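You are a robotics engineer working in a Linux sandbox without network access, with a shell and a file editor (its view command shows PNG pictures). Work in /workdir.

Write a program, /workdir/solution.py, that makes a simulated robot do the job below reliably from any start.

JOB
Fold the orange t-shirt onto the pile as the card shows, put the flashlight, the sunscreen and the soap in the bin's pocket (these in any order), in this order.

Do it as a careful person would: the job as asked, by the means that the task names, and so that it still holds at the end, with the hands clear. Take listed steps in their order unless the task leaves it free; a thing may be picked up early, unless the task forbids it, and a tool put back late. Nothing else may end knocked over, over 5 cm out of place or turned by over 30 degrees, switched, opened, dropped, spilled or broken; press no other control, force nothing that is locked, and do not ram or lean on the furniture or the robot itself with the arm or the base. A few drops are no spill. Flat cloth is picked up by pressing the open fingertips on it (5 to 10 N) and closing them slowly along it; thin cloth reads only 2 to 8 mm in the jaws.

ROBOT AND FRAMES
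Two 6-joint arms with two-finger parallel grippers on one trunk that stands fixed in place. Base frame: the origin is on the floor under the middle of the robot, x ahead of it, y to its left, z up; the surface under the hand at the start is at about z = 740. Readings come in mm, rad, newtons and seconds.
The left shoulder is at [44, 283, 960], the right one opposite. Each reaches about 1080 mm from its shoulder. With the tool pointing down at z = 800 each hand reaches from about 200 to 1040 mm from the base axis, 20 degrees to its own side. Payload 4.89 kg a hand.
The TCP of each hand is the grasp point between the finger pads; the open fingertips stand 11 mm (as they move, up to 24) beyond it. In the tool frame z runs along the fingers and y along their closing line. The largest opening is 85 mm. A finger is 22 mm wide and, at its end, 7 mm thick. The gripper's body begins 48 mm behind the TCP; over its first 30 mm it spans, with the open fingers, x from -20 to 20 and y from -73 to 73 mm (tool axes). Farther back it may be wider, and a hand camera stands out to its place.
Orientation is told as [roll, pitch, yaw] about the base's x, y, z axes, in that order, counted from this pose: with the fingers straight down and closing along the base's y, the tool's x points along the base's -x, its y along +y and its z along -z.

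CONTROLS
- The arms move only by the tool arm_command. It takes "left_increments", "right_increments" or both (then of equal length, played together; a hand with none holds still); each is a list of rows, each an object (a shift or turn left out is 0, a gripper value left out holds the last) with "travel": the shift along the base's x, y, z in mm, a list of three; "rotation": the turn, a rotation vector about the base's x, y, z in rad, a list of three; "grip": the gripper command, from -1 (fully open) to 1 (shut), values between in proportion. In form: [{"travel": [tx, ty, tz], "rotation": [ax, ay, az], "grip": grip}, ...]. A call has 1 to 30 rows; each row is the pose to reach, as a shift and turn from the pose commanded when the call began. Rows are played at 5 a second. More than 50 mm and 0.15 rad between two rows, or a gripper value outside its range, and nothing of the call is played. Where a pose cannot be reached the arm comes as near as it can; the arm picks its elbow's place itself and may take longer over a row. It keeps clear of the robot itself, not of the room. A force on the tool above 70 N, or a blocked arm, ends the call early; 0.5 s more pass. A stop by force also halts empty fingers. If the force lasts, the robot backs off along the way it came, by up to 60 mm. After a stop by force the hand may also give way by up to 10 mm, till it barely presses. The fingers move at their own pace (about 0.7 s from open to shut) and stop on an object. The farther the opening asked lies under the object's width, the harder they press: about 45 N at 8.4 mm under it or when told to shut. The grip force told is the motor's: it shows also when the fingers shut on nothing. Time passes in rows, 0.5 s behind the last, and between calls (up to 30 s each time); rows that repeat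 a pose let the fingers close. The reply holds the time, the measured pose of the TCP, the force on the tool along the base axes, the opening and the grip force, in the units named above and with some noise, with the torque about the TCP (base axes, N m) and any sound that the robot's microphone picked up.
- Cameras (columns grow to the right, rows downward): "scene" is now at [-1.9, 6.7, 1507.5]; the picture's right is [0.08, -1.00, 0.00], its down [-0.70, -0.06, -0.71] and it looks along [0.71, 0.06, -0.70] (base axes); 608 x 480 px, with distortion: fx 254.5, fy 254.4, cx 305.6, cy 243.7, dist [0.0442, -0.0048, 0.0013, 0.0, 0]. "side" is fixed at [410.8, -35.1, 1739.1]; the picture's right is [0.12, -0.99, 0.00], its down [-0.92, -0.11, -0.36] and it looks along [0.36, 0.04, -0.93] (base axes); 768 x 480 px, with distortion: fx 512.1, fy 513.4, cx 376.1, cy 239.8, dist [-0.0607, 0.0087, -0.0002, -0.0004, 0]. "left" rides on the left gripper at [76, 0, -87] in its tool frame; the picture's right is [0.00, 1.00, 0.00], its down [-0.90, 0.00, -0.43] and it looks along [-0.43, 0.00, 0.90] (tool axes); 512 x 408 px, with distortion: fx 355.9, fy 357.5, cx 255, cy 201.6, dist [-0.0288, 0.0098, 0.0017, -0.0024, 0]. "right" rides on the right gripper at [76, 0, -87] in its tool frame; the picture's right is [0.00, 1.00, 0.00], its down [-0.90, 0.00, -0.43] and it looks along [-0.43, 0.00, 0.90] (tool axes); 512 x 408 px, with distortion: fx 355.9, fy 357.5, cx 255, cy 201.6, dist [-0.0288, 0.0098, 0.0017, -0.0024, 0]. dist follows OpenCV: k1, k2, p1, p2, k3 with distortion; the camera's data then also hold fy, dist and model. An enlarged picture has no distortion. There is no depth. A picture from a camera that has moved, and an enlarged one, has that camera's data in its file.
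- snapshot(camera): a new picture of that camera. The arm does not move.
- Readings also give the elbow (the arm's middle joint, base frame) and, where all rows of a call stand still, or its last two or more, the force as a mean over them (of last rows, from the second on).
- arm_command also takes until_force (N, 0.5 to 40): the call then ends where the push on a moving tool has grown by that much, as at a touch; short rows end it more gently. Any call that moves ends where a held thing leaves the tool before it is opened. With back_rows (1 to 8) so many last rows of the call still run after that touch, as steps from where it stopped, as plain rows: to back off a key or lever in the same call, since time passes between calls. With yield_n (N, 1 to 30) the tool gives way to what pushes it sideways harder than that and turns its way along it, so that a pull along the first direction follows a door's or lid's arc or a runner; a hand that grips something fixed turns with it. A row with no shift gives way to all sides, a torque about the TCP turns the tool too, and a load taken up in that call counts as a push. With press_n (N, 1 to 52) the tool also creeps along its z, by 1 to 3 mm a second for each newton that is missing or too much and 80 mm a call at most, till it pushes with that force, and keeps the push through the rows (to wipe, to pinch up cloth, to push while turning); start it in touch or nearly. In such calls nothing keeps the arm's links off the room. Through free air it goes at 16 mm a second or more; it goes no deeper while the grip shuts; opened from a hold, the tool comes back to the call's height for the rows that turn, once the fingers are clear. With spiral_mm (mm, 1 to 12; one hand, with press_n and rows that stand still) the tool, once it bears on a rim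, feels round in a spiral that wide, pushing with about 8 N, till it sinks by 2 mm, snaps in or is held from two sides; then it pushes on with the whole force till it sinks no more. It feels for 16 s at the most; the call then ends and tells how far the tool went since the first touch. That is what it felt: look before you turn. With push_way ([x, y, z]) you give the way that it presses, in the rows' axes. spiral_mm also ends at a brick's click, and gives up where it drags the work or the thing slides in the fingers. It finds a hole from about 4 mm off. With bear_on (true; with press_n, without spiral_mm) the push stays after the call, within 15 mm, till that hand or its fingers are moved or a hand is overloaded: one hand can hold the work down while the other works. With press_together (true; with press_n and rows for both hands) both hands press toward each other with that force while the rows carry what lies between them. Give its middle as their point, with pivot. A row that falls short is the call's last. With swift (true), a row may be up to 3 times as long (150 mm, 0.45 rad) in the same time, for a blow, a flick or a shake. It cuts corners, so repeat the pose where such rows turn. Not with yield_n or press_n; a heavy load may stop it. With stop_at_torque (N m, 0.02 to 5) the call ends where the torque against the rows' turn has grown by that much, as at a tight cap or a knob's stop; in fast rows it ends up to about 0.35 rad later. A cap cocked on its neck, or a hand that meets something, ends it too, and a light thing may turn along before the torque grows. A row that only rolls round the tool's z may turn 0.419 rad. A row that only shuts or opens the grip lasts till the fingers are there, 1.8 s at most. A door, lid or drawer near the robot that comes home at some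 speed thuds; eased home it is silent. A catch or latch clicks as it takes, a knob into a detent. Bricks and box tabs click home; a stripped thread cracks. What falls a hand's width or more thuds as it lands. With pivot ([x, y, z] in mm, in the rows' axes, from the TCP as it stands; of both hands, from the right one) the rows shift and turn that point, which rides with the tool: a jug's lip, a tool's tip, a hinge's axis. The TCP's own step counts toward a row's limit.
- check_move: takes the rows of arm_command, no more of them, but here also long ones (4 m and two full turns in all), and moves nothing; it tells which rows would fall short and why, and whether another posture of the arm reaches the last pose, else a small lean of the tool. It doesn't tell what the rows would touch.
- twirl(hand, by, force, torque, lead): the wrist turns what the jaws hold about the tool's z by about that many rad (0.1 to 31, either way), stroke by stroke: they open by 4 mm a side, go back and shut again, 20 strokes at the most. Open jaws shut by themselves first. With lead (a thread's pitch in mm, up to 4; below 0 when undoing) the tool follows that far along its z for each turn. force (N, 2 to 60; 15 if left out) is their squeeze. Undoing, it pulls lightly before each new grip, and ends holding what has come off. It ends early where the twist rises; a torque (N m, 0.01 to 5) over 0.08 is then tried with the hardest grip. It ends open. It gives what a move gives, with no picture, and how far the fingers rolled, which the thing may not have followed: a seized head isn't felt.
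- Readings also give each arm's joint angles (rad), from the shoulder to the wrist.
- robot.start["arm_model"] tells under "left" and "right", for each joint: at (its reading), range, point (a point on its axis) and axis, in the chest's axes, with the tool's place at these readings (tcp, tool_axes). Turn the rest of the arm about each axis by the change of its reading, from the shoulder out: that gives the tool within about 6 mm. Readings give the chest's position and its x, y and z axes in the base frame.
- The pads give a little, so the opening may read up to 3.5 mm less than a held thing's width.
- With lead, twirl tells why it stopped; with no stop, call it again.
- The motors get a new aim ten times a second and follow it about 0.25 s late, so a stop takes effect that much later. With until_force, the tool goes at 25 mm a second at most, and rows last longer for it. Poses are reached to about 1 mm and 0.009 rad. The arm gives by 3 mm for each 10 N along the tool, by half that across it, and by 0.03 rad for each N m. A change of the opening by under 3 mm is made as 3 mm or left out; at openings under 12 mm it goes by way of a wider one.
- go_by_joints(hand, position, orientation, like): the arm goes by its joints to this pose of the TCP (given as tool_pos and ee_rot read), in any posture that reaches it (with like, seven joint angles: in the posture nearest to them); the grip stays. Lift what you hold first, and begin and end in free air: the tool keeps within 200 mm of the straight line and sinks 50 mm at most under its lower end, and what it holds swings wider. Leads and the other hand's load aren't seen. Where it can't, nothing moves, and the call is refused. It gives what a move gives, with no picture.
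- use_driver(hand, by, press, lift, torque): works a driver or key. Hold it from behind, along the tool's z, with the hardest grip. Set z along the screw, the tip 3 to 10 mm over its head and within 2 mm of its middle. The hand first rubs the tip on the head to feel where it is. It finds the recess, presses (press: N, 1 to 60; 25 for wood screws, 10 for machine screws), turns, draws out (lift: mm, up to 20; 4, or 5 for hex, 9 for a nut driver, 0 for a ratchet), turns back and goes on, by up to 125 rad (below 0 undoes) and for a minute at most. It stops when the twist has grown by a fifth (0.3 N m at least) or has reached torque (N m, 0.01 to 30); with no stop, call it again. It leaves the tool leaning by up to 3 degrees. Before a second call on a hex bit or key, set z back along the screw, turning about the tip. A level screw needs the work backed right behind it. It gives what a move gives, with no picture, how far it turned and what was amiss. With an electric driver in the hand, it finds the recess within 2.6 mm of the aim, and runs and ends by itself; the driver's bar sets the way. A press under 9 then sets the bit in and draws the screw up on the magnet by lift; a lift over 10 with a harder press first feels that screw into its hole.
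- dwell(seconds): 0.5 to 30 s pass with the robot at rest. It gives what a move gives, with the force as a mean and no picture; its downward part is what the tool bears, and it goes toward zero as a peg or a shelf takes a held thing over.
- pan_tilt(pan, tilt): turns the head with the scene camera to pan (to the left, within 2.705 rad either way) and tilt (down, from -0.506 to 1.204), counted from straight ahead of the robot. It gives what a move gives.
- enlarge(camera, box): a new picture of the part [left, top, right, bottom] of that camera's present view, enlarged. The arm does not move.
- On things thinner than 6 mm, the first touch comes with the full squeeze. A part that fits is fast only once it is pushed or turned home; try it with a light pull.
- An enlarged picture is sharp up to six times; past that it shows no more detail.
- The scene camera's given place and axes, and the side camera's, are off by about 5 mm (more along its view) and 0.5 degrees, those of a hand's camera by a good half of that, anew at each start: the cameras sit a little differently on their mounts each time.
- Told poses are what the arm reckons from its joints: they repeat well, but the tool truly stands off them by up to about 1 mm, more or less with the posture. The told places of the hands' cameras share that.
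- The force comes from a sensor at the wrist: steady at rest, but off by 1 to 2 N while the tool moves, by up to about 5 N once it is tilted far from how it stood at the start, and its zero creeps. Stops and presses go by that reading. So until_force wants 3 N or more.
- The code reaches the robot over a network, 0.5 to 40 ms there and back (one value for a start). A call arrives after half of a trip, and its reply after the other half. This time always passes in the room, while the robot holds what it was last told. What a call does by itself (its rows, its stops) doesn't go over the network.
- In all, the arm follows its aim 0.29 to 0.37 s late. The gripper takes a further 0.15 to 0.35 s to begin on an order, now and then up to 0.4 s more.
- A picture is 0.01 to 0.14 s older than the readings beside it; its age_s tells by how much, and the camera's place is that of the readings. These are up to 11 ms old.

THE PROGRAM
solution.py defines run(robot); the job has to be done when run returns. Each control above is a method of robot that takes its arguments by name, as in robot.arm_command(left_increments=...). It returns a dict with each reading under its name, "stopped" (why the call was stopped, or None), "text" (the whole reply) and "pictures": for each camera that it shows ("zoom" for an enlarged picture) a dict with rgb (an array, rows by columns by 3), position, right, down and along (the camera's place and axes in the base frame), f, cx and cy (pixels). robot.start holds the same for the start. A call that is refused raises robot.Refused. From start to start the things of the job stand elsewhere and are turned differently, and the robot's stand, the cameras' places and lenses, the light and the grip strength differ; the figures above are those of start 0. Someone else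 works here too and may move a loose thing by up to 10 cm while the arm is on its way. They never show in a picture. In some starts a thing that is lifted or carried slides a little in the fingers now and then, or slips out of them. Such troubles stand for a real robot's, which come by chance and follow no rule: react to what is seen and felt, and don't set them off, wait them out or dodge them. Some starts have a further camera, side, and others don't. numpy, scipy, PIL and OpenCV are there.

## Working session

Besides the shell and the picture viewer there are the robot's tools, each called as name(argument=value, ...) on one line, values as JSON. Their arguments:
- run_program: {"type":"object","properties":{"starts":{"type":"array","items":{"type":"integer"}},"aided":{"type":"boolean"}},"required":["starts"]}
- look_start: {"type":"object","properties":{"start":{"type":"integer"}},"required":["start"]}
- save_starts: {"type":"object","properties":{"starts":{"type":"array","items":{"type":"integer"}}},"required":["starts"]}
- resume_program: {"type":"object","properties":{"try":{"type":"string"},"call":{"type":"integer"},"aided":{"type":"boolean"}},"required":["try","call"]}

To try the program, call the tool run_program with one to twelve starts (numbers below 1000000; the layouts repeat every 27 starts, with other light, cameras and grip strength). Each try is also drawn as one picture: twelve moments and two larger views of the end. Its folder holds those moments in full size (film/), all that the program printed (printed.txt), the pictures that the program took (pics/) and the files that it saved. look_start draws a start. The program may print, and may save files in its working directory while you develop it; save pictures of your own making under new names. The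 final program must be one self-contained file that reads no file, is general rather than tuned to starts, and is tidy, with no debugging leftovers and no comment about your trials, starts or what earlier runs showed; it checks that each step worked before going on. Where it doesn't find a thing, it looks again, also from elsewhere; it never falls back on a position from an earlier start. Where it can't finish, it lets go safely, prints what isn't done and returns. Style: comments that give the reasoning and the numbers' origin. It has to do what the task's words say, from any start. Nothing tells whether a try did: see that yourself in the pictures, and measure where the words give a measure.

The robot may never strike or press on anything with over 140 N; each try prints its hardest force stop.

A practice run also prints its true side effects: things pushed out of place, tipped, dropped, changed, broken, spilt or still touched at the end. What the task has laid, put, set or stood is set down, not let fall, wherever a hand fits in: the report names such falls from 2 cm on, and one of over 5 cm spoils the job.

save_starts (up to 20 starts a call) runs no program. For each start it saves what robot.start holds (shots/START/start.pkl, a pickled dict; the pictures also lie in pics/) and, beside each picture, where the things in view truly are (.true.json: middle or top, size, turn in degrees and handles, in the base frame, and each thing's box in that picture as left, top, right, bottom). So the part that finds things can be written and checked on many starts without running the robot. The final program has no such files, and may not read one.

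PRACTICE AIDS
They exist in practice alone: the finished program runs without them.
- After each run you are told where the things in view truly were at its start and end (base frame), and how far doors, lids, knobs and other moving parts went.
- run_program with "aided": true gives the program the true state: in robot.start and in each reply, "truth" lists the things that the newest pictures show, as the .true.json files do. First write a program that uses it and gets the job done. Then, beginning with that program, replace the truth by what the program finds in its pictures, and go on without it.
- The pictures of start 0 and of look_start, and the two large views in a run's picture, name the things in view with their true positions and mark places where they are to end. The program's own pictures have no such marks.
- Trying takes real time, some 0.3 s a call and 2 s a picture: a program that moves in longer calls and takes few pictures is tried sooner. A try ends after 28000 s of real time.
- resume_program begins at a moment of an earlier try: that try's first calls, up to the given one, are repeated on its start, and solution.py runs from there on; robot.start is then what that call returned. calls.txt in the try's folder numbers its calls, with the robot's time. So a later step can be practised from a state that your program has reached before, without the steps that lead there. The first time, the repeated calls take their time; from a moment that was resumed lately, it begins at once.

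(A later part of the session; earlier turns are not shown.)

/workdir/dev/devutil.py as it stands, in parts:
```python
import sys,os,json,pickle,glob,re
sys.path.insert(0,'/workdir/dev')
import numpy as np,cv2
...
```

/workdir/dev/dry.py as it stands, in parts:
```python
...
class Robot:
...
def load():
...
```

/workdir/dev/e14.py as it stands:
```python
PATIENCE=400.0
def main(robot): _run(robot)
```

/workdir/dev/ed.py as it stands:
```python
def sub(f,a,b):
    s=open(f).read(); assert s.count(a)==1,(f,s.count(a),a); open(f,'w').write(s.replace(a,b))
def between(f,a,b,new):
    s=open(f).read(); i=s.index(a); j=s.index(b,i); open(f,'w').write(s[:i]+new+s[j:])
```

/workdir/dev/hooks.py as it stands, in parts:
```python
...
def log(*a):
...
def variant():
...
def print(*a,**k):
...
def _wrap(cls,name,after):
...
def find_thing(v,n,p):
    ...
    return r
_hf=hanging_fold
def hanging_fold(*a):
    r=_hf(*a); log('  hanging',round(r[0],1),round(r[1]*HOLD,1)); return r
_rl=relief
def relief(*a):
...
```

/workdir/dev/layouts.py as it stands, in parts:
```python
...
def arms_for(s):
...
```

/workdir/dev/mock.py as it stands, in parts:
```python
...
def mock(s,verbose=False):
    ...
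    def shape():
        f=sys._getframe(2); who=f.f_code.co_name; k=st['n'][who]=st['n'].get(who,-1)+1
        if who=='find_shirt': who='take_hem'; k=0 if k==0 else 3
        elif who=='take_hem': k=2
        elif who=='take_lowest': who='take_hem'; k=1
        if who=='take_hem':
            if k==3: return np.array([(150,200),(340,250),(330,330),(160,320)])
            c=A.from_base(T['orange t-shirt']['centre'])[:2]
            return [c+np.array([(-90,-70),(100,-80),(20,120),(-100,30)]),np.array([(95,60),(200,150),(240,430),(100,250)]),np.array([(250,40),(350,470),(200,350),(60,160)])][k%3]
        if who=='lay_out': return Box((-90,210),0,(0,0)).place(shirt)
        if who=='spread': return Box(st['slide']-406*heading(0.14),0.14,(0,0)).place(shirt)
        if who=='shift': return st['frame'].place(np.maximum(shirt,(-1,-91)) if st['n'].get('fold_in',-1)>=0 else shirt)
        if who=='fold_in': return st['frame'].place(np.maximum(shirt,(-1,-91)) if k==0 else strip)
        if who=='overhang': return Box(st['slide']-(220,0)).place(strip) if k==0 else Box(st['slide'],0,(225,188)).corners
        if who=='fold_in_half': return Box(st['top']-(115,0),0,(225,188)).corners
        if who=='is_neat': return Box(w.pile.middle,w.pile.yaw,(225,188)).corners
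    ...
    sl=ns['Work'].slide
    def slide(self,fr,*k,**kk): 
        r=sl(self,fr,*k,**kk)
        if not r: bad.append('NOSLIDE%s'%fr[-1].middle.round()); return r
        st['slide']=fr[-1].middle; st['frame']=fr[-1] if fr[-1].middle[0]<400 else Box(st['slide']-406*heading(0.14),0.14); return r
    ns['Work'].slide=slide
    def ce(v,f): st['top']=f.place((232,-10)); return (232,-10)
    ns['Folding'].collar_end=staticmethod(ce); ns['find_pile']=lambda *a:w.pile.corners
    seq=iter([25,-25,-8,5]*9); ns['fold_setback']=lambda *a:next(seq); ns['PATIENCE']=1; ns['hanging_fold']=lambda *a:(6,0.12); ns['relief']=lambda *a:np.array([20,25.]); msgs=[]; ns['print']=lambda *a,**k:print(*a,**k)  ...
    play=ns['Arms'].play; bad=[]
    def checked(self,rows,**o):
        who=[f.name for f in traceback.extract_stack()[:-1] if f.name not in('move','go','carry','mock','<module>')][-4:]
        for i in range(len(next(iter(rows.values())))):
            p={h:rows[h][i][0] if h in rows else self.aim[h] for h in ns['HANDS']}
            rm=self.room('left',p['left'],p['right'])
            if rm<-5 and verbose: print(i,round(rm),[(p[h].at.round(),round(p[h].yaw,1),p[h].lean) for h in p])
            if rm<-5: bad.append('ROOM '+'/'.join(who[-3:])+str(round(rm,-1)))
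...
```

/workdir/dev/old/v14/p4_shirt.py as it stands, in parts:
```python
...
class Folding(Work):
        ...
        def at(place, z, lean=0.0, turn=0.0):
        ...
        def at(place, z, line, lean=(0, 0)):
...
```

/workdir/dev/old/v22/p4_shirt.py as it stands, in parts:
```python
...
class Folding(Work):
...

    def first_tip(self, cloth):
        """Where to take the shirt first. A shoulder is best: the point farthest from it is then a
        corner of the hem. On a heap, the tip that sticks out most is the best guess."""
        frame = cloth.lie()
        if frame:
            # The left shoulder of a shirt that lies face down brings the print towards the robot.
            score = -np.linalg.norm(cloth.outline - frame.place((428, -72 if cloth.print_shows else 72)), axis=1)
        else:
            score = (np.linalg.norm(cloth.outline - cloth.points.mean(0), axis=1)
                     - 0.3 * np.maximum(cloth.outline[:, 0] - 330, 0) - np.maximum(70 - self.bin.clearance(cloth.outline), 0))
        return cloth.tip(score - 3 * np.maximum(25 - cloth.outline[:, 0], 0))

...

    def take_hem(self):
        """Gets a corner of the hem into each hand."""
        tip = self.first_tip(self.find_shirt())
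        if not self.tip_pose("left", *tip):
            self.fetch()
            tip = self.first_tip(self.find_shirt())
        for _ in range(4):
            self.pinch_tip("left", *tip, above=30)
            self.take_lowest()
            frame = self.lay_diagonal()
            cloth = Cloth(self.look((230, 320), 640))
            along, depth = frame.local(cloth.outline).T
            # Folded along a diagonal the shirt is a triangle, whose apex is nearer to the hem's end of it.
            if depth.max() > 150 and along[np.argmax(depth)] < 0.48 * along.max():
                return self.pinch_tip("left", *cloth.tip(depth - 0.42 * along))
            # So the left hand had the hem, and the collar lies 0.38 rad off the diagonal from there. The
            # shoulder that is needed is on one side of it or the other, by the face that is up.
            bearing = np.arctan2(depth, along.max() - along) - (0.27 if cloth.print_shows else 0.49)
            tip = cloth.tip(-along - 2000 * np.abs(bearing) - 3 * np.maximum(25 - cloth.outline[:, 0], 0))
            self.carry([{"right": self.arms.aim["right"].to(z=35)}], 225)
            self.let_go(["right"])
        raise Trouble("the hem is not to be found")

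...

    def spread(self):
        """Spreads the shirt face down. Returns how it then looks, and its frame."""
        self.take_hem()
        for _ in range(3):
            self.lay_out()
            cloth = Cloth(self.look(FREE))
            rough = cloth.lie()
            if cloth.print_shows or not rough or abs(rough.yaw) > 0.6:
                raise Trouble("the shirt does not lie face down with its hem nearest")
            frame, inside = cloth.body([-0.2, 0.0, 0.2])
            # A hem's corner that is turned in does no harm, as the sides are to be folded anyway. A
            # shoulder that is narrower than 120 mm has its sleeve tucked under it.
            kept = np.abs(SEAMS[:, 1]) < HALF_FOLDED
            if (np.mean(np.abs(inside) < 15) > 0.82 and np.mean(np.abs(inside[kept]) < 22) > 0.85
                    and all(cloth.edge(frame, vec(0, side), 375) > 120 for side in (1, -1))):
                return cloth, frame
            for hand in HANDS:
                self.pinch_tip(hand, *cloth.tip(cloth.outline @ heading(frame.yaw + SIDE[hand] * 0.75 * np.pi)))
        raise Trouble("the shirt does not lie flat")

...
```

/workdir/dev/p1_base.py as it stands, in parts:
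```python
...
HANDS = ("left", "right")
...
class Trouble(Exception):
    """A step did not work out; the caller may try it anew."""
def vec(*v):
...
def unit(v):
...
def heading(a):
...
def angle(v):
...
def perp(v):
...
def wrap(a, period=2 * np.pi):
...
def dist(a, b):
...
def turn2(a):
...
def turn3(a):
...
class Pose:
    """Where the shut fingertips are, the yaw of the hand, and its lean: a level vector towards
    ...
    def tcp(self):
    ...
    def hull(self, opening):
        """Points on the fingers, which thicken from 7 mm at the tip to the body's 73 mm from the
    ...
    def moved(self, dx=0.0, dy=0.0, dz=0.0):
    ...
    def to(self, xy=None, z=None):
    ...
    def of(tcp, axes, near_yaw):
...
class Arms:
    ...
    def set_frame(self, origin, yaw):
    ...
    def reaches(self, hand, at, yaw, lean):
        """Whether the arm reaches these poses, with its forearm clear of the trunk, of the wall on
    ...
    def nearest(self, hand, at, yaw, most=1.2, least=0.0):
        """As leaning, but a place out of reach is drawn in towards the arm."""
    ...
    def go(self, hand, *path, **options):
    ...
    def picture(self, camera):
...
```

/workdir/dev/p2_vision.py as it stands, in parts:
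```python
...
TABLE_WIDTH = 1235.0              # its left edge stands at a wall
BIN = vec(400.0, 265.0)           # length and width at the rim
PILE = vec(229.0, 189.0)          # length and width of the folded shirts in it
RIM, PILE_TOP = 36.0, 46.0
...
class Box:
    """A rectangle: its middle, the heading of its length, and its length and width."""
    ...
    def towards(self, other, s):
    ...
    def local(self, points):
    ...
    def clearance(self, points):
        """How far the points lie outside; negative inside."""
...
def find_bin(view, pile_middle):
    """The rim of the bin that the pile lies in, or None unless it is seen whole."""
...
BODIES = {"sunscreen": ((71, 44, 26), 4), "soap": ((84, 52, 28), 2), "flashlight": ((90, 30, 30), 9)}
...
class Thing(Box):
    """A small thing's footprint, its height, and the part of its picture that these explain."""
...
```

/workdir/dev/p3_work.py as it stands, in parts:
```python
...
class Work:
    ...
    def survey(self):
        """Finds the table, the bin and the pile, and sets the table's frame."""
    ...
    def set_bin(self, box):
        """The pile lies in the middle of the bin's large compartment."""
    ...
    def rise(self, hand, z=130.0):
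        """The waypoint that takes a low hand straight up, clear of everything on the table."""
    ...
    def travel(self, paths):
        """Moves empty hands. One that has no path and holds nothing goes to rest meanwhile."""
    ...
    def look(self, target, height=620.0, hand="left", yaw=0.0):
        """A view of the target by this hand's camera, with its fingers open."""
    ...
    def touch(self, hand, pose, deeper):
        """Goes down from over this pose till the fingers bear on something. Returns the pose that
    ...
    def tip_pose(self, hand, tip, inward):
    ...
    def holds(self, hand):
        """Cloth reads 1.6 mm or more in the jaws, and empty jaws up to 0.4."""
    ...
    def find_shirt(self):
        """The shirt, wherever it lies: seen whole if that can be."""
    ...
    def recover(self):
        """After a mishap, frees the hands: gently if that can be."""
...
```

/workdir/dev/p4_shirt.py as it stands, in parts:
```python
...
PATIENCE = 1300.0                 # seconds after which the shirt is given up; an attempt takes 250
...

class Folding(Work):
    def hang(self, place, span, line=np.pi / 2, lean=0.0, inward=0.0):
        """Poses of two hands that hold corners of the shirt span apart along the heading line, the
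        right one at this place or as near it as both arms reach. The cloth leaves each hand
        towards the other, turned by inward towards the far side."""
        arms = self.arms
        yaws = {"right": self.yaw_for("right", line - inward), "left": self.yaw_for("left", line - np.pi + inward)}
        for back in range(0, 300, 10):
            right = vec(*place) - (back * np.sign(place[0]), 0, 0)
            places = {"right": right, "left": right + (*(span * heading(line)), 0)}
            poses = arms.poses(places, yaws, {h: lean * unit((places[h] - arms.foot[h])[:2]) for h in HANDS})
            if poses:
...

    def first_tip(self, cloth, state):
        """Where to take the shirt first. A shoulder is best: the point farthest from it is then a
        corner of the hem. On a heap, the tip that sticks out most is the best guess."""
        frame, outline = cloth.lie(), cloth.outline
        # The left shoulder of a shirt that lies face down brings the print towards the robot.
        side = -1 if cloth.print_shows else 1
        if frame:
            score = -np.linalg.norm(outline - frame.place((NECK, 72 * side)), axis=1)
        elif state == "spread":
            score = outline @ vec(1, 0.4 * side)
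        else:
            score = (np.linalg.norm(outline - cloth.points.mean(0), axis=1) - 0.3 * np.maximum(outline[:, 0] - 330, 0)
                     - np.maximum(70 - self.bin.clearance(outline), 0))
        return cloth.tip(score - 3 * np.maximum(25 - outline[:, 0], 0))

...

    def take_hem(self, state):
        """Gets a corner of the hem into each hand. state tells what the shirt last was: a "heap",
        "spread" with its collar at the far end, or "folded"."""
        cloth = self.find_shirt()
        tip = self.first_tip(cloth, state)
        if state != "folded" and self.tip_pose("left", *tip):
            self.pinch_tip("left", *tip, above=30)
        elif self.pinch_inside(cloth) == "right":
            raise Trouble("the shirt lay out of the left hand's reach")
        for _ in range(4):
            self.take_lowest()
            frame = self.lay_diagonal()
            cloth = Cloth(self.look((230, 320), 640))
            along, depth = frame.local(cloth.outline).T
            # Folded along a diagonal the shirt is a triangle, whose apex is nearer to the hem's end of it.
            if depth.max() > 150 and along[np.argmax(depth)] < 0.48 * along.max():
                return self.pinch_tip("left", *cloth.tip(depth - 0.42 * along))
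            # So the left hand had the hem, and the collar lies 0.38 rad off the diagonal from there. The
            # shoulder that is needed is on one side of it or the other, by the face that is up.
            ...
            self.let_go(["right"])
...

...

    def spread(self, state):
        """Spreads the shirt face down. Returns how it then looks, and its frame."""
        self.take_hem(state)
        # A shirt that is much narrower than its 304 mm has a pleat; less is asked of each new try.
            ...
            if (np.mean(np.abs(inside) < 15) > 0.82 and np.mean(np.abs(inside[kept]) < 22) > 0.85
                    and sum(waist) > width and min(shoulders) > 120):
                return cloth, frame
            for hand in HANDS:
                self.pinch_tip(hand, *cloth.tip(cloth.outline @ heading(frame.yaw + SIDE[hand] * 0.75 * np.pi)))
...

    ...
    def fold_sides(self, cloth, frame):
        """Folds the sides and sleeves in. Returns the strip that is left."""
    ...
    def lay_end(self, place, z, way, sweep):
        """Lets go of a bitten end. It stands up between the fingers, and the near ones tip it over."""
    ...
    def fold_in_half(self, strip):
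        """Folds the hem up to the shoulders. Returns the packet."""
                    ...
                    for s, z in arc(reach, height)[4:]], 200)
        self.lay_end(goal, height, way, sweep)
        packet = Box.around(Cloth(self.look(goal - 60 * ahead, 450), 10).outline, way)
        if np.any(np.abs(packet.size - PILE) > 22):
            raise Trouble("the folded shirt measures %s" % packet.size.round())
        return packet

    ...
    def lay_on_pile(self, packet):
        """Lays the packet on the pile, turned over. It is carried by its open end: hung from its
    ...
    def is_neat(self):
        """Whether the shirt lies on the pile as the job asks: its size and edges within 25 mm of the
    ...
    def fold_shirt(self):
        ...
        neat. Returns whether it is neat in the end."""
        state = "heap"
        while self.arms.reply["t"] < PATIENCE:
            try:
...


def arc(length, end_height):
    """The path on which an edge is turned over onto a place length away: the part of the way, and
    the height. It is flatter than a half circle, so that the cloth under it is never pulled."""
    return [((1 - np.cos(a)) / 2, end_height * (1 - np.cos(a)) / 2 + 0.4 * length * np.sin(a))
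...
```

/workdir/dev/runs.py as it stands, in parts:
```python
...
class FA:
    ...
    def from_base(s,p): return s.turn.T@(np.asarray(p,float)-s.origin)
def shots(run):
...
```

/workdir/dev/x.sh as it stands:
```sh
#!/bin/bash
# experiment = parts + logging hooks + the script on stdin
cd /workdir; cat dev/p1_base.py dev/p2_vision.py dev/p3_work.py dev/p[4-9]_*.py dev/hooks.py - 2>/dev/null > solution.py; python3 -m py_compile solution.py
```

```bash
cd /workdir/dev; cat > /tmp/ed2.py <<'E'
import sys; sys.path.insert(0,'/workdir/dev')
from ed import *
f='p4_shirt.py'
sub(f,'''class Folding(Work):
''','''class Folding(Work):
    state = "heap"        # what the shirt last was: a "heap", "spread" with its collar farthest, or "folded"

''')
sub(f,'def first_tip(self, cloth, state):','def first_tip(self, cloth):')
sub(f,'elif state == "spread":','elif self.state == "spread":')
sub(f,'''    def take_hem(self, state):
        """Gets a corner of the hem into each hand. state tells what the shirt last was: a "heap",
        "spread" with its collar at the far end, or "folded"."""
        cloth = self.find_shirt()
        tip = self.first_tip(cloth, state)
        if state != "folded" and self.tip_pose("left", *tip):''','''    def take_hem(self):
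        """Gets a corner of the hem into each hand."""
        cloth = self.find_shirt()
        tip = self.first_tip(cloth)
        if self.state != "folded" and self.tip_pose("left", *tip):''')
sub(f,'''            raise Trouble("the shirt lay out of the left hand's reach")
''','''            raise Trouble("the shirt lay out of the left hand's reach")
        self.state = "heap"
''')
sub(f,'def spread(self, state):','def spread(self):')
sub(f,'self.take_hem(state)','self.take_hem()')
sub(f,'''min(shoulders) > 120):
''','''min(shoulders) > 120):
                self.state = "spread"
''')
sub(f,'''        self.lay_end(goal, height, way, sweep)
''','''        self.lay_end(goal, height, way, sweep)
        self.state = "folded"
''')
between(f,'''        state = "heap"
        while''','''

def arc(''','''        for _ in range(8):
            try:
                strip = self.fold_sides(*self.spread())
                self.lay_on_pile(self.fold_in_half(strip))
                if self.is_neat():
                    return True
                # Late in the day, a near miss is better than what another attempt may leave.
                if self.arms.reply["t"] > 0.6 * PATIENCE:
                    break
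                print("the shirt on the pile is not neat enough; folding it again")
            except Trouble as trouble:
                print(trouble)
                if any(self.holds(hand) for hand in self.bulk):
                    self.state = "heap"
                self.recover()
            if self.arms.reply["t"] > PATIENCE:
                break
        return False
''')
f='hooks.py'
between(f,'_hf=hanging_fold','_rl=relief','''_hf=hanging_offset
def hanging_offset(*a):
    r=_hf(*a); log('  hanging',round(r,1),0); return r
''')
f='mock.py'
sub(f,"ns['hanging_fold']=lambda *a:(6,0.12)","ns['hanging_offset']=lambda *a:6")
between(f,"        if who=='shift'","        if who=='overhang'","""        if who=='find_body':
            fo=list(f.f_locals['folded']); up=f.f_back.f_code.co_name
            return st['frame'].place(shirt if not fo else strip if 1 in fo else np.maximum(shirt,(-1,-91)))
""")
E
python3 /tmp/ed2.py
cat > p5_items.py <<'E'


# ----------------------------------------------------------------------------------------------
# The small things
# ----------------------------------------------------------------------------------------------

POCKET, POCKET_FLOOR = vec(94.0, 252.0), 4.0       # its middle lies 148 mm in front of the bin's
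# Each thing's place along the pocket, and its turn: 26, 84 and 90 mm in a row leave gaps of 10 to
# 16 mm. The soap keeps the flashlight, which may roll, off the standing sunscreen.
PLACES = {"sunscreen": (103.0, 0.0), "soap": (38.0, np.pi / 2), "flashlight": (-65.0, np.pi / 2)}
CARRY = RIM + 24                  # a carried thing's underside clears the rim even if it slides down a little


def gap(points, things):
    """How far these points keep from things that stand on the table or in the pocket, sideways or upward."""
    return min(np.maximum(thing.clearance(points), points[:, 2] - 1.15 * thing.height).min() for thing in things)


def outline_of(thing, z):
    ring = thing.corners
    return np.column_stack([np.concatenate([np.linspace(a, b, 8) for a, b in zip(ring, np.roll(ring, 1, 0))]), [z] * 32])


class Packing(Work):
    @property
    def pocket(self):
        return Box(self.bin.place((-148, 0)), self.bin.yaw, POCKET)

    def in_pocket(self, thing):
        return self.pocket.clearance(thing.middle) < -8 and self.pocket.clearance(thing.corners).max() < 14

    def obstacles(self, things):
        """These things, the four walls of the pocket, and the rest of the bin with the shirts in it."""
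        pocket, (x, y) = self.pocket, POCKET / 2 + 3
        walls = [((-x, 0), (6, BIN[1])), ((0, y), (2 * x, 6)), ((0, -y), (2 * x, 6)), ((x + 147, 0), (300, BIN[1]))]
        return [*things, Thing("pile", self.pile.middle, self.pile.yaw, PILE + 20, PILE_TOP + 45),
                *[Thing("bin", pocket.place(at), pocket.yaw, size, RIM) for at, size in walls]]

    def find_things(self):
        """Looks at the bin and to its right, and elsewhere for as long as something is not seen well."""
        things = {}
        for target, height, yaw in (((230, -290), 600, 0.0), ((330, -430), 480, 0.0), ((120, -400), 480, 0.5),
                                    ((150, -200), 420, 0.0)):
            view = self.look(target, height, "right", yaw)
            self.set_bin(find_bin(view, self.pile.middle) or self.bin)
            for thing in filter(None, (find_thing(view, name, self.pile) for name in BODIES)):
                things[thing.name] = max(things.get(thing.name, thing), thing, key=lambda thing: thing.match)
            # In the pocket, its wall hides a part of them.
            if sum(thing.match > (0.3 if self.in_pocket(thing) else 0.6) for thing in things.values()) == len(BODIES):
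                break
        return things

    def grips(self, thing):
        """Ways to hold the thing, the most upright first: how awkward each is, its pose, and the width in
        the jaws. The fingertips reach 45 mm down a tall thing, and nearly to the table beside a low one."""
        # Flat faces allow a lean about the line between the pads, but hardly one across it.
        cants = np.arange(-0.3, 0.31, 0.1) if thing.name == "flashlight" else (0.0, 0.1, -0.1)
        tilts = np.arange(-0.9 if thing.fallen else -0.6, 0.61, 0.1)
        found = []
        for turn, flip, tilt, cant in itertools.product((0, 1), (0, np.pi), tilts, cants):
            width, yaw = thing.size[1 - turn], wrap(thing.yaw + turn * np.pi / 2 + flip)
            lean = turn2(yaw) @ (tilt, cant)
            z = max(thing.height - 45, (9 if thing.name == "soap" else 5) + 11 * abs(np.sin(tilt)) + 30 * abs(cant))
            if width < 60:
                found.append((abs(tilt) + 3 * abs(cant) + 0.03 * abs(yaw) + 0.15 * turn,
                              Pose((*(thing.middle + 12 * lean), z), yaw, lean), width))
        return sorted(found, key=lambda grip: grip[0])

    def free_place(self, thing, others):
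        """The thing as it is to lie in the pocket: at its own place, or where there is most room."""
        pocket, obstacles = self.pocket, self.obstacles(others)
        along, turn = PLACES[thing.name]
        places = [Thing(thing.name, pocket.place((0, y)), pocket.yaw + yaw, thing.size, thing.height)
                  for y in np.arange(-110, 111, 3.0) for yaw in (0.0, np.pi / 2)]
        return max(places, key=lambda place: min(gap(outline_of(place, 0), obstacles), 9) - 0.01 * (
            abs(pocket.local(place.middle)[1] - along) + 20 * abs(place.yaw - pocket.yaw - turn)))

    def free_spot(self, thing, others):
        """A spot on the table, right of the bin and near the thing, with up to 100 mm of room all round."""
        spots = np.array(list(itertools.product(np.arange(90, 380, 15.0),
                                                np.arange(-250, self.arms.wall - TABLE_WIDTH + 70, -15.0))))
        room = np.min([obstacle.clearance(spots) for obstacle in self.obstacles(others)], 0)
        return spots[np.argmax(np.minimum(room, 100) - 0.2 * np.linalg.norm(spots - thing.middle, axis=1))]

    def goals(self, thing, others):
        """Where the thing may be put: how awkward that is, the place of its middle, and its turn on the way.
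        A fallen sunscreen is first stood up again on the table, by a quarter turn of the hand. If no
        arm can lean that way, it is laid down with its cap towards the right arm."""
        if not thing.fallen:
            place = self.free_place(thing, others)
            middle = vec(*place.middle, POCKET_FLOOR + thing.height / 2)
            return [(0.0, middle, turn3(place.yaw - thing.yaw + flip)) for flip in (0, np.pi)]
        spot = self.free_spot(thing, others)
        upright = Rotation.from_rotvec(-np.pi / 2 * vec(*perp(heading(thing.yaw)), 0)).as_matrix()
        homeward = angle(self.arms.foot["right"][:2] - spot) - thing.yaw
        return ([(0.05 * abs(turn), vec(*spot, thing.size[0] / 2), turn3(turn) @ upright) for turn in np.arange(-3, 3.1, 0.5)]
                + [(1.7 + abs(turn), vec(*spot, thing.height / 2), turn3(homeward + turn)) for turn in (0, 0.3, -0.3)])

    def plan(self, thing, others):
        """The hand, its pose at the thing and where it sets that down, the opening of its jaws, and the room
        that all this leaves, counted up to 8 mm. None if no hand reaches."""
        arms, obstacles, goals = self.arms, self.obstacles(others), self.goals(thing, others)
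        best, score = None, -np.inf
        for hand, (awkward, grip, width) in itertools.product(HANDS[::-1], self.grips(thing)):
            if 8 - 8 * awkward <= score + 1 or not self.can_descend(hand, grip):
                continue
            for cost, middle, turn in goals:
                put = Pose.of(middle + turn @ (grip.tcp - (*thing.middle, thing.height / 2)), turn @ grip.axes, 0.0)
                cost += max(awkward, np.linalg.norm(put.lean)) + 0.05 * abs(put.yaw - grip.yaw)
                if 8 - 8 * cost <= score + 1 or not self.can_descend(hand, put):
                    continue
                for opening in (width + 28, width + 18):
                    room = min(gap(grip.hull(opening), obstacles), gap(put.hull(width + 8), obstacles), 8)
                    if room - 8 * cost > score + 1:
                        best, score = (hand, grip, put, opening, room), room - 8 * cost
        return best

    def can_descend(self, hand, pose):
        """Whether the arm reaches this pose from above, with its camera clear of the table."""
        return (pose.tcp[2] + (pose.axes @ (105, 0, -65))[2] > 12 and np.linalg.norm(pose.lean) < 1
                and self.arms.reaches(hand, pose.at + vec(0, 0, 1) * [[0], [95]], pose.yaw, pose.lean).all())

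    def approach(self, thing, others):
        """Brings a hand over the thing. Someone may move that meanwhile, so it is seen anew from there.
        Returns the thing and the others as they are then, and the plan for it."""
        arms = self.arms
        for _ in range(5):
            plan = self.plan(thing, others)
            if plan is None or plan[-1] < -3:
                raise Trouble("no hand can get at the %s" % thing.name)
            hand, grip, _, opening, _ = plan
            hover = grip.moved(dz=95)
            if (dist(arms.aim[hand].at, hover.at) < 12 and abs(arms.aim[hand].yaw - hover.yaw) < 0.2
                    and dist(arms.aim[hand].lean, hover.lean) < 0.25):
                return thing, others, plan
            high = arms.nearest(hand, hover.to(z=max(150, hover.at[2])).at, hover.yaw, 0.9)
            self.travel({hand: [(self.rise(hand, 150), opening), high, (hover, opening, 200), hover]})
            view = arms.picture(hand)
            anew = [find_thing(view, old.name, self.pile) for old in (thing, *others)]
            if anew[0] is None:
                raise Trouble("the %s is no longer where it was" % thing.name)
            # The others may be hidden in part from here.
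            thing, others = anew[0], [new if new and new.match > min(old.match, 0.7) else old
                                      for old, new in zip(others, anew[1:])]
        raise Trouble("the %s is seen somewhere else each time" % thing.name)

    def put_away(self, thing, others):
        arms = self.arms
        thing, others, (hand, grip, put, opening, _) = self.approach(thing, others)
        arms.go(hand, (grip.moved(dz=95), opening), *[grip.to(z=thing.height + 15)] * 2)
        seen = find_thing(arms.picture(hand), thing.name, self.pile)
        if seen is None or dist(seen.middle, thing.middle) > 18 + 12 * thing.fallen:
            raise Trouble("the %s has been moved" % thing.name)
        if arms.go(hand, grip, until_force=5):
            raise Trouble("the fingers met something beside the %s" % thing.name)
        arms.go(hand, (grip, 0.0))
        self.check_grip(hand, thing)
        path = self.way(thing, grip, put, others)
        stopped = arms.go(hand, (path[0], None, 100), *path[1:], path[-1], speed=160)
        self.check_grip(hand, thing)
        if not stopped:
            arms.go(hand, put.moved(dz=-6), until_force=4)
            self.check_grip(hand, thing)
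        # It may have slid down in the fingers by 10 mm; what stops higher is on the rim or on another thing.
        if not thing.fallen and (stopped or arms.aim[hand].at[2] > put.at[2] + 18):
            arms.go(hand, arms.aim[hand].to(z=path[0].at[2]), *path[-2::-1], speed=160)
            arms.go(hand, grip.moved(dz=-6), until_force=4)
            raise Trouble("the %s does not go into the pocket there" % thing.name)
        self.release(hand)

    def release(self, hand):
        now = self.arms.aim[hand]
        self.arms.go(hand, (now, min(self.arms.opening(hand) + 9, 85.0)))
        self.arms.go(hand, now.moved(dz=25), now.moved(dz=95), speed=120)

    def check_grip(self, hand, thing):
        """The thinnest part of any of the things, the sunscreen's cap, is 22 mm across."""
        if self.arms.opening(hand) < 17:
            raise Trouble("the %s is not in the fingers" % thing.name)

    def way(self, thing, grip, put, others):
        """The path that carries the thing over its place: low, and higher only if something tall is in the way."""
        obstacles = self.obstacles(others)
        beside = grip.towards(put, 0.5).to(self.pocket.place((0, -POCKET[1] / 2 - 70)))
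        for height, via in itertools.product((CARRY, 115.0), ([], [beside])):
            path = [pose.moved(dz=height) for pose in (grip, *via, put)]
            steps = [a.towards(b, s) for a, b in zip(path, path[1:]) for s in np.linspace(0, 1, 20)]
            carried = [outline_of(Box(pose.at[:2], thing.yaw + pose.yaw - grip.yaw, thing.size), height) for pose in steps]
            if gap(np.vstack(carried + [pose.hull(thing.size[1]) for pose in steps]), obstacles) > 7:
                break
        return path

    def draw_out(self, thing, others):
        """Draws a thing that is hemmed in towards free room, with the shut fingertips pressed on its top.
        A round one rolls under them, so they set off from behind its crest."""
        arms = self.arms
        way = unit(self.free_spot(thing, others) - thing.middle)
        start = arms.nearest("right", (*(thing.middle - 6 * way), thing.height), wrap(angle(way), np.pi), 0.6)
        self.travel({"right": [(self.rise("right", 150), 0.0), start.to(z=150), (start.moved(dz=45), 0.0, 200)]})
        pressed = self.touch("right", start, 0.5)
        arms.go("right", *[pressed.moved(*(38 * way), dz) for dz in (0, 0, 10)], speed=40)

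    def pack(self):
        """Puts the things in the pocket. Returns the names of those that are not in it in the end."""
        tries = dict.fromkeys(BODIES, 0)
        while True:
            things = self.find_things()
            others = {thing: [other for other in things.values() if other is not thing] for thing in things.values()}
            room = {thing: (self.plan(thing, others[thing]) or [-20])[-1] for thing in others
                    if not self.in_pocket(thing) and tries[thing.name] < 8}
            if not room:
                return [name for name in BODIES if name not in things or not self.in_pocket(things[name])]
            # The tall sunscreen goes first, as it is most in the way.
            thing = max(room, key=lambda thing: room[thing] + 0.1 * thing.height - 2 * tries[thing.name])
            tries[thing.name] += 1
            hemmed_in = room[thing] < -3 or tries[thing.name] % 5 == 0
            try:
                (self.draw_out if hemmed_in else self.put_away)(thing, others[thing])
            except Trouble as trouble:
                print(trouble)
                for hand in HANDS:
                    if self.arms.aim[hand].at[2] < 200:
                        self.release(hand)
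E
./x.sh < e14.py && python3 mock.py 2>&1 | cut -c1-220
```

```text
0 True t=154 cpu 2.5 turns 2 touch 5 lay_on_pile/bite:l
1 True t=151 cpu 2.2 turns 2 touch 5 
2 True t=153 cpu 2.2 turns 2 touch 5 
3 True t=153 cpu 2.3 turns 2 touch 5 
4 True t=153 cpu 2.0 turns 2 touch 5 
5 True t=153 cpu 2.0 turns 2 touch 5 
6 True t=151 cpu 2.2 turns 2 touch 5 
7 True t=159 cpu 2.2 turns 3 touch 5 
8 True t=163 cpu 2.4 turns 2 touch 6 lay_on_pile/bite:l turn_in/pinch/touch:r
9 True t=155 cpu 2.3 turns 2 touch 5 fold_in_half/bite:l
10 False(Trouble('the hem is not to be found'),) t=102 cpu 0.9 turns 0 touch 0 ROOM spread/take_hem/take_lowest-10.0 ROOM spread/take_hem/take_lowest-20.0 ROOM spread/take_hem/take_lowest-30.0 spread/take_hem/lay_diagona
11 True t=154 cpu 2.4 turns 2 touch 5 
12 True t=154 cpu 2.1 turns 2 touch 5 
13 True t=160 cpu 2.2 turns 3 touch 5 fold_in_half/bite:l fold_in_half:l lay_on_pile/bite:l
14 True t=166 cpu 2.3 turns 3 touch 6 NOSLIDE[ 22. 122.] fold_in_half:l
15 True t=154 cpu 2.4 turns 2 touch 5 
16 True t=155 cpu 2.3 turns 2 touch 5 
17 True t=160 cpu 2.0 turns 3 touch 5 fold_in_half/bite:l fold_in_half:l lay_on_pile/bite:l
18 True t=154 cpu 2.1 turns 2 touch 5 
19 True t=154 cpu 2.1 turns 2 touch 5 
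20 True t=160 cpu 1.9 turns 2 touch 6 
21 True t=160 cpu 2.0 turns 3 touch 5 fold_in_half:l
22 True t=167 cpu 2.2 turns 3 touch 6 fold_in_half/bite:l fold_in_half:l turn_in/pinch/touch:r
23 True t=152 cpu 1.9 turns 2 touch 5 
24 True t=159 cpu 2.1 turns 3 touch 5 fold_in_half:l
25 True t=154 cpu 2.2 turns 2 touch 5 
26 True t=152 cpu 2.0 turns 2 touch 5 spread/take_hem/lay_diagonal:l take_hem/lay_diagonal/let_go:l
```

```bash
cd /workdir/dev; cat > it6.py <<'E'
from dry import *
import layouts,time,sys
ns=load(); Box=ns['Box']; Thing=ns['Thing']; vec=ns['vec']
for s in eval(sys.argv[1]):
    A0,b,T=layouts.arms_for(s)
    r=Robot(s,None); w=ns['Job'](r); A=w.arms
    A.set_frame(A0.origin,A0.yaw); A.wall=A0.wall; w.set_bin(Box(b.middle,b.yaw,ns['BIN']))
    th={}
    for n,(size,_) in ns['BODIES'].items():
        t=T[n]; c=A.from_base(t['centre']); y=np.radians(t['yaw'])-A.yaw
        th[n]=Thing(n,c[:2],y,(44,26) if n=='sunscreen' else size[:2],94 if n=='sunscreen' else size[2])
    out=[];t0=time.time()
    for n in th:
        p=w.plan(th[n],[o for o in th.values() if o.name!=n]); out.append(n[:3]+(':%s%.0f'%(p[0][0],p[-1]) if p else ':none'))
    oth=[th['soap'],th['flashlight']]
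    sp=w.free_spot(Thing('s',th['sunscreen'].middle+(-60,20),0,(94,44),26),oth)
    for deg in range(0,360,30):
        f=Thing('sunscreen',sp,np.radians(deg),(94,44),26)
        p=w.plan(f,oth)
        out.append('-' if not p else ('S' if abs(p[1].lean@p[1].lean)>0.3 and abs(p[2].at[2]-p[1].at[2])>8 else 'L')+p[0][0]+'%.0f'%p[-1])
    print(s,'edge',round(A.wall-1235),'spot',sp,' '.join(out),'cpu %.1f'%(time.time()-t0))
E
python3 it6.py "range(27)" 2>&1 | cut -c1-200
cat > it7.py <<'E'
from runs import *
import sys
for m,v,k in shots('/workdir/runs/'+sys.argv[1]):
    t=[t for t in m['truth'] if t['name']=='sunscreen']
    if t and ('find_things' in m['who'] or 'put_away' in m['who'] or 'approach' in m['who']):
        r=find_thing(v,'sunscreen',Box((900,900),0,PILE)); t=t[0]
        print(m['n'],m['who'][:2],r and (r.middle.round(),round(np.degrees(r.yaw)),int(r.height),round(r.match,2)),v.fa.from_base(t['centre']).round(),t['yaw'],t['tilt'])
E
python3 it7.py 022_start52 | head -14
```

```text
0 edge -591 spot [ 315. -460.] sun:r8 soa:r5 fla:r8 Lr8 Lr8 Lr8 Sr8 Sr8 Sr8 Sr8 Lr8 Sr8 Sr8 Sr8 Lr8 cpu 1.0
1 edge -573 spot [ 195. -355.] sun:r8 soa:r5 fla:r8 Lr8 Lr8 Sr8 Sr8 Sr8 Sr8 Sr6 Sr8 Sr8 Sr8 Sr8 Lr8 cpu 1.2
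2 edge -615 spot [ 210. -400.] sun:r8 soa:r5 fla:r8 Lr8 Lr8 Sr8 Sr8 Sr8 Sr8 Sr8 Sr8 Sr8 Sr8 Sr8 Sr8 cpu 1.1
3 edge -604 spot [  90. -400.] sun:r8 soa:r5 fla:r8 Sr8 Sr8 Sr8 Sr8 Sr8 Sr8 Sr8 Sr8 Sr8 Sr8 Sr8 Sr8 cpu 1.1
4 edge -514 spot [  90. -355.] sun:r8 soa:r5 fla:r8 Sr8 Sr8 Sr8 Sr8 Sr8 Sr8 Sr8 Sr8 Sr8 Sr7 Sr8 Sr8 cpu 1.1
5 edge -503 spot [ 285. -385.] sun:r8 soa:r5 fla:r8 Lr8 Lr8 Sr8 Sr8 Sr8 Lr8 Lr8 Sr7 Sr8 Sr8 Sr8 Lr8 cpu 1.1
6 edge -482 spot [  90. -310.] sun:r8 soa:r5 fla:r8 Sr-0 Sr0 Sr8 Sr8 Sr5 Sr1 Sr5 Sr2 Sr5 Sr8 Sr8 Sr2 cpu 2.7
7 edge -646 spot [ 180. -565.] sun:r8 soa:r5 fla:r8 Lr8 Lr8 Sr8 Sr8 Sr8 Sr8 Sr8 Sr8 Sr8 Sr8 Sr8 Sr8 cpu 1.2
8 edge -608 spot [  90. -535.] sun:r8 soa:r5 fla:r8 Sr8 Sr8 Sr8 Sr8 Sr8 Sr8 Sr8 Sr8 Sr8 Sr8 Sr8 Sr8 cpu 1.1
9 edge -569 spot [  90. -400.] sun:r8 soa:r5 fla:r8 Sr8 Sr8 Sr8 Sr8 Sr8 Sr8 Sr8 Sr8 Sr8 Sr8 Sr8 Sr8 cpu 1.3
10 edge -487 spot [  90. -355.] sun:r8 soa:r5 fla:r8 Sr8 Sr1 Sr-1 Lr1 Lr7 Lr8 Lr8 Lr8 Lr1 Sr1 Sr3 Sr8 cpu 0.9
11 edge -536 spot [  90. -460.] sun:r8 soa:r5 fla:r8 Sr8 Sr8 Sr8 Sr8 Sr8 Sr8 Sr8 Sr8 Sr8 Sr8 Sr8 Sr8 cpu 1.1
12 edge -562 spot [ 210. -490.] sun:r8 soa:r5 fla:r8 Lr8 Lr8 Sr8 Sr8 Sr8 Lr8 Sr8 Sr8 Sr8 Sr8 Sr8 Lr8 cpu 1.1
13 edge -573 spot [ 195. -490.] sun:r8 soa:r5 fla:r8 Lr8 Lr8 Sr8 Sr8 Sr8 Sr8 Sr8 Sr8 Sr8 Sr8 Sr8 Sr8 cpu 1.1
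14 edge -566 spot [ 195. -490.] sun:r8 soa:r5 fla:r8 Lr8 Lr8 Sr8 Sr8 Sr8 Sr8 Sr8 Sr8 Sr8 Sr8 Sr8 Sr8 cpu 1.2
15 edge -627 spot [ 120. -385.] sun:r8 soa:r5 fla:r8 Sr8 Sr8 Sr8 Sr8 Sr8 Sr8 Sr8 Sr8 Sr8 Sr8 Sr8 Sr8 cpu 1.3
16 edge -548 spot [  90. -475.] sun:r8 soa:r5 fla:r7 Sr8 Sr8 Sr8 Sr8 Sr8 Sr8 Sr8 Sr8 Sr8 Sr8 Sr8 Sr8 cpu 1.1
17 edge -615 spot [  90. -535.] sun:r8 soa:r5 fla:r8 Sr8 Sr8 Sr8 Sr8 Sr8 Sr8 Sr8 Sr8 Sr8 Sr8 Sr8 Sr8 cpu 1.1
18 edge -567 spot [  90. -370.] sun:r8 soa:r5 fla:r8 Sr8 Sr8 Sr8 Sr8 Sr8 Sr8 Sr8 Sr8 Sr8 Sr8 Sr8 Sr8 cpu 1.4
19 edge -603 spot [ 300. -505.] sun:r8 soa:r5 fla:r8 Lr8 Lr8 Lr8 Sr8 Sr8 Lr8 Lr8 Sr8 Sr8 Sr8 Lr8 Lr8 cpu 1.0
20 edge -581 spot [ 360. -445.] sun:r8 soa:r5 fla:r8 Lr8 Lr8 Lr8 Sr8 Sr8 Sr8 Lr8 Sr8 Sr8 Sr7 Lr8 Lr8 cpu 0.9
21 edge -588 spot [ 225. -460.] sun:r8 soa:r5 fla:r8 Lr8 Lr8 Sr8 Sr8 Sr8 Sr8 Lr8 Sr8 Sr8 Sr8 Sr8 Sr8 cpu 1.2
22 edge -631 spot [ 195. -550.] sun:r8 soa:r5 fla:r8 Lr8 Sr8 Sr8 Sr8 Sr8 Sr8 Lr8 Sr8 Sr8 Sr8 Sr8 Sr8 cpu 1.1
23 edge -566 spot [ 240. -475.] sun:r8 soa:r5 fla:r8 Lr8 Sr8 Sr8 Sr8 Sr8 Lr8 Sr8 Sr8 Sr8 Sr8 Sr8 Lr8 cpu 1.1
24 edge -585 spot [ 165. -505.] sun:r8 soa:r5 fla:r8 Sr8 Sr8 Sr8 Sr8 Sr8 Sr8 Sr8 Sr8 Sr8 Sr8 Sr8 Sr8 cpu 1.1
25 edge -552 spot [ 345. -400.] sun:r8 soa:r5 fla:r8 Lr8 Lr8 Lr8 Sr8 Sr8 Sr8 Sr8 Lr8 Sr8 Sr8 Lr8 Lr8 cpu 0.9
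26 edge -655 spot [ 210. -370.] sun:r8 soa:r5 fla:r8 Lr8 Lr8 Lr8 Sr8 Sr8 Sr8 Sr8 Sr8 Sr8 Sr8 Sr8 Lr8 cpu 1.1
112 ['picture', 'look'] (array([ 383., -404.]), 9, 94, np.float64(0.87)) [ 385. -402.   47.] -168.0 0
114 ['picture', 'put_away'] (array([ 383., -403.]), 12, 94, np.float64(0.9)) [ 385. -402.   47.] -168.0 0
116 ['picture', 'put_away'] (array([ 384., -403.]), 12, 94, np.float64(0.93)) [ 385. -402.   47.] -168.0 0
123 ['picture', 'look'] (array([ 252., -385.]), 168, 44, np.float64(0.83)) [ 255. -384.   22.] -71.0 90
125 ['picture', 'put_away'] (array([ 251., -384.]), 168, 44, np.float64(0.92)) [ 255. -384.   22.] -71.0 90
127 ['picture', 'put_away'] (array([ 251., -384.]), 168, 44, np.float64(0.91)) [ 255. -384.   22.] -71.0 90
137 ['picture', 'look'] (array([ 251., -386.]), 171, 44, np.float64(0.82)) [ 253. -385.   22.] -12.0 90
139 ['picture', 'put_away'] (array([ 250., -386.]), 168, 44, np.float64(0.85)) [ 253. -385.   22.] -12.0 90
141 ['picture', 'put_away'] (array([ 250., -386.]), 168, 44, np.float64(0.83)) [ 253. -385.   22.] -12.0 90
146 ['picture', 'look'] (array([ 251., -387.]), 171, 44, np.float64(0.82)) [ 253. -385.   22.] -12.0 90
148 ['picture', 'put_away'] (array([ 250., -386.]), 168, 44, np.float64(0.85)) [ 253. -385.   22.] -12.0 90
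152 ['picture', 'look'] (array([ 250., -387.]), 171, 44, np.float64(0.82)) [ 253. -385.   22.] -12.0 90
154 ['picture', 'put_away'] (array([ 250., -386.]), 168, 44, np.float64(0.85)) [ 253. -385.   22.] -12.0 90
156 ['picture', 'put_away'] (array([ 250., -385.]), 168, 44, np.float64(0.82)) [ 253. -385.   22.] -12.0 90
```

```bash
cd /workdir/dev; cat > e15.py <<'E'
def _tr(w,name):
    t=_TRUTH.get(name)
    return (w.arms.from_base(t['centre']).round().tolist(),t['yaw'],t['tilt']) if t else None
_wrap(Packing,'plan',lambda r,w,t,o:log('  plan',t.name,r and (r[0],r[1].at,round(r[1].yaw,2),r[1].lean,r[2].at,round(r[2].yaw,2),r[2].lean,r[3:])))
def knock(w,deg):
    th=w.find_things(); s=th['sunscreen']; d=heading(np.radians(deg)); A=w.arms
    p=A.nearest('right',(*(s.middle-45*d),66),wrap(angle(d),np.pi),0.6)
    w.travel({'right':[(w.rise('right',200),0.0),p.to(z=200),(p,0.0,150)]})
    A.go('right',p.moved(*(85*d),0),p.moved(*(85*d),80),speed=120)
def hem(w,name):
    th=w.find_things(); t=th[name]; A=w.arms; oth=[o for o in th.values() if o is not t]
    g=w.goals
    c=max((w.bin.place((x,-132.5-11-t.size[1]/2)) for x in (-120,-60,0,60,120)),key=lambda c:min(o.clearance(c) for o in oth))
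    w.goals=lambda t,o:[(0.0,vec(*c,t.height/2),turn3(w.bin.yaw-t.yaw+f)) for f in (0,np.pi)]
    try: w.put_away(t,oth)
    except Trouble as e: log('hem failed',e); w.release('right')
    w.goals=g
KN={0:0,1:90,2:180,5:270,7:45,12:135,20:225}
HM={3:'soap',4:'flashlight',9:'flashlight'}
def main(robot):
    w=Packing(robot); w.survey(); v=variant()
    if v in KN: knock(w,KN[v])
    if v in HM: hem(w,HM[v])
    log('BEGIN')
    print('left out',w.pack())
    log('FINAL',[(n,w.pocket.local(_tr(w,n)[0]),_tr(w,n)) for n in BODIES if n in _TRUTH])
E
./x.sh < e15.py
```

```text
(no output)
```

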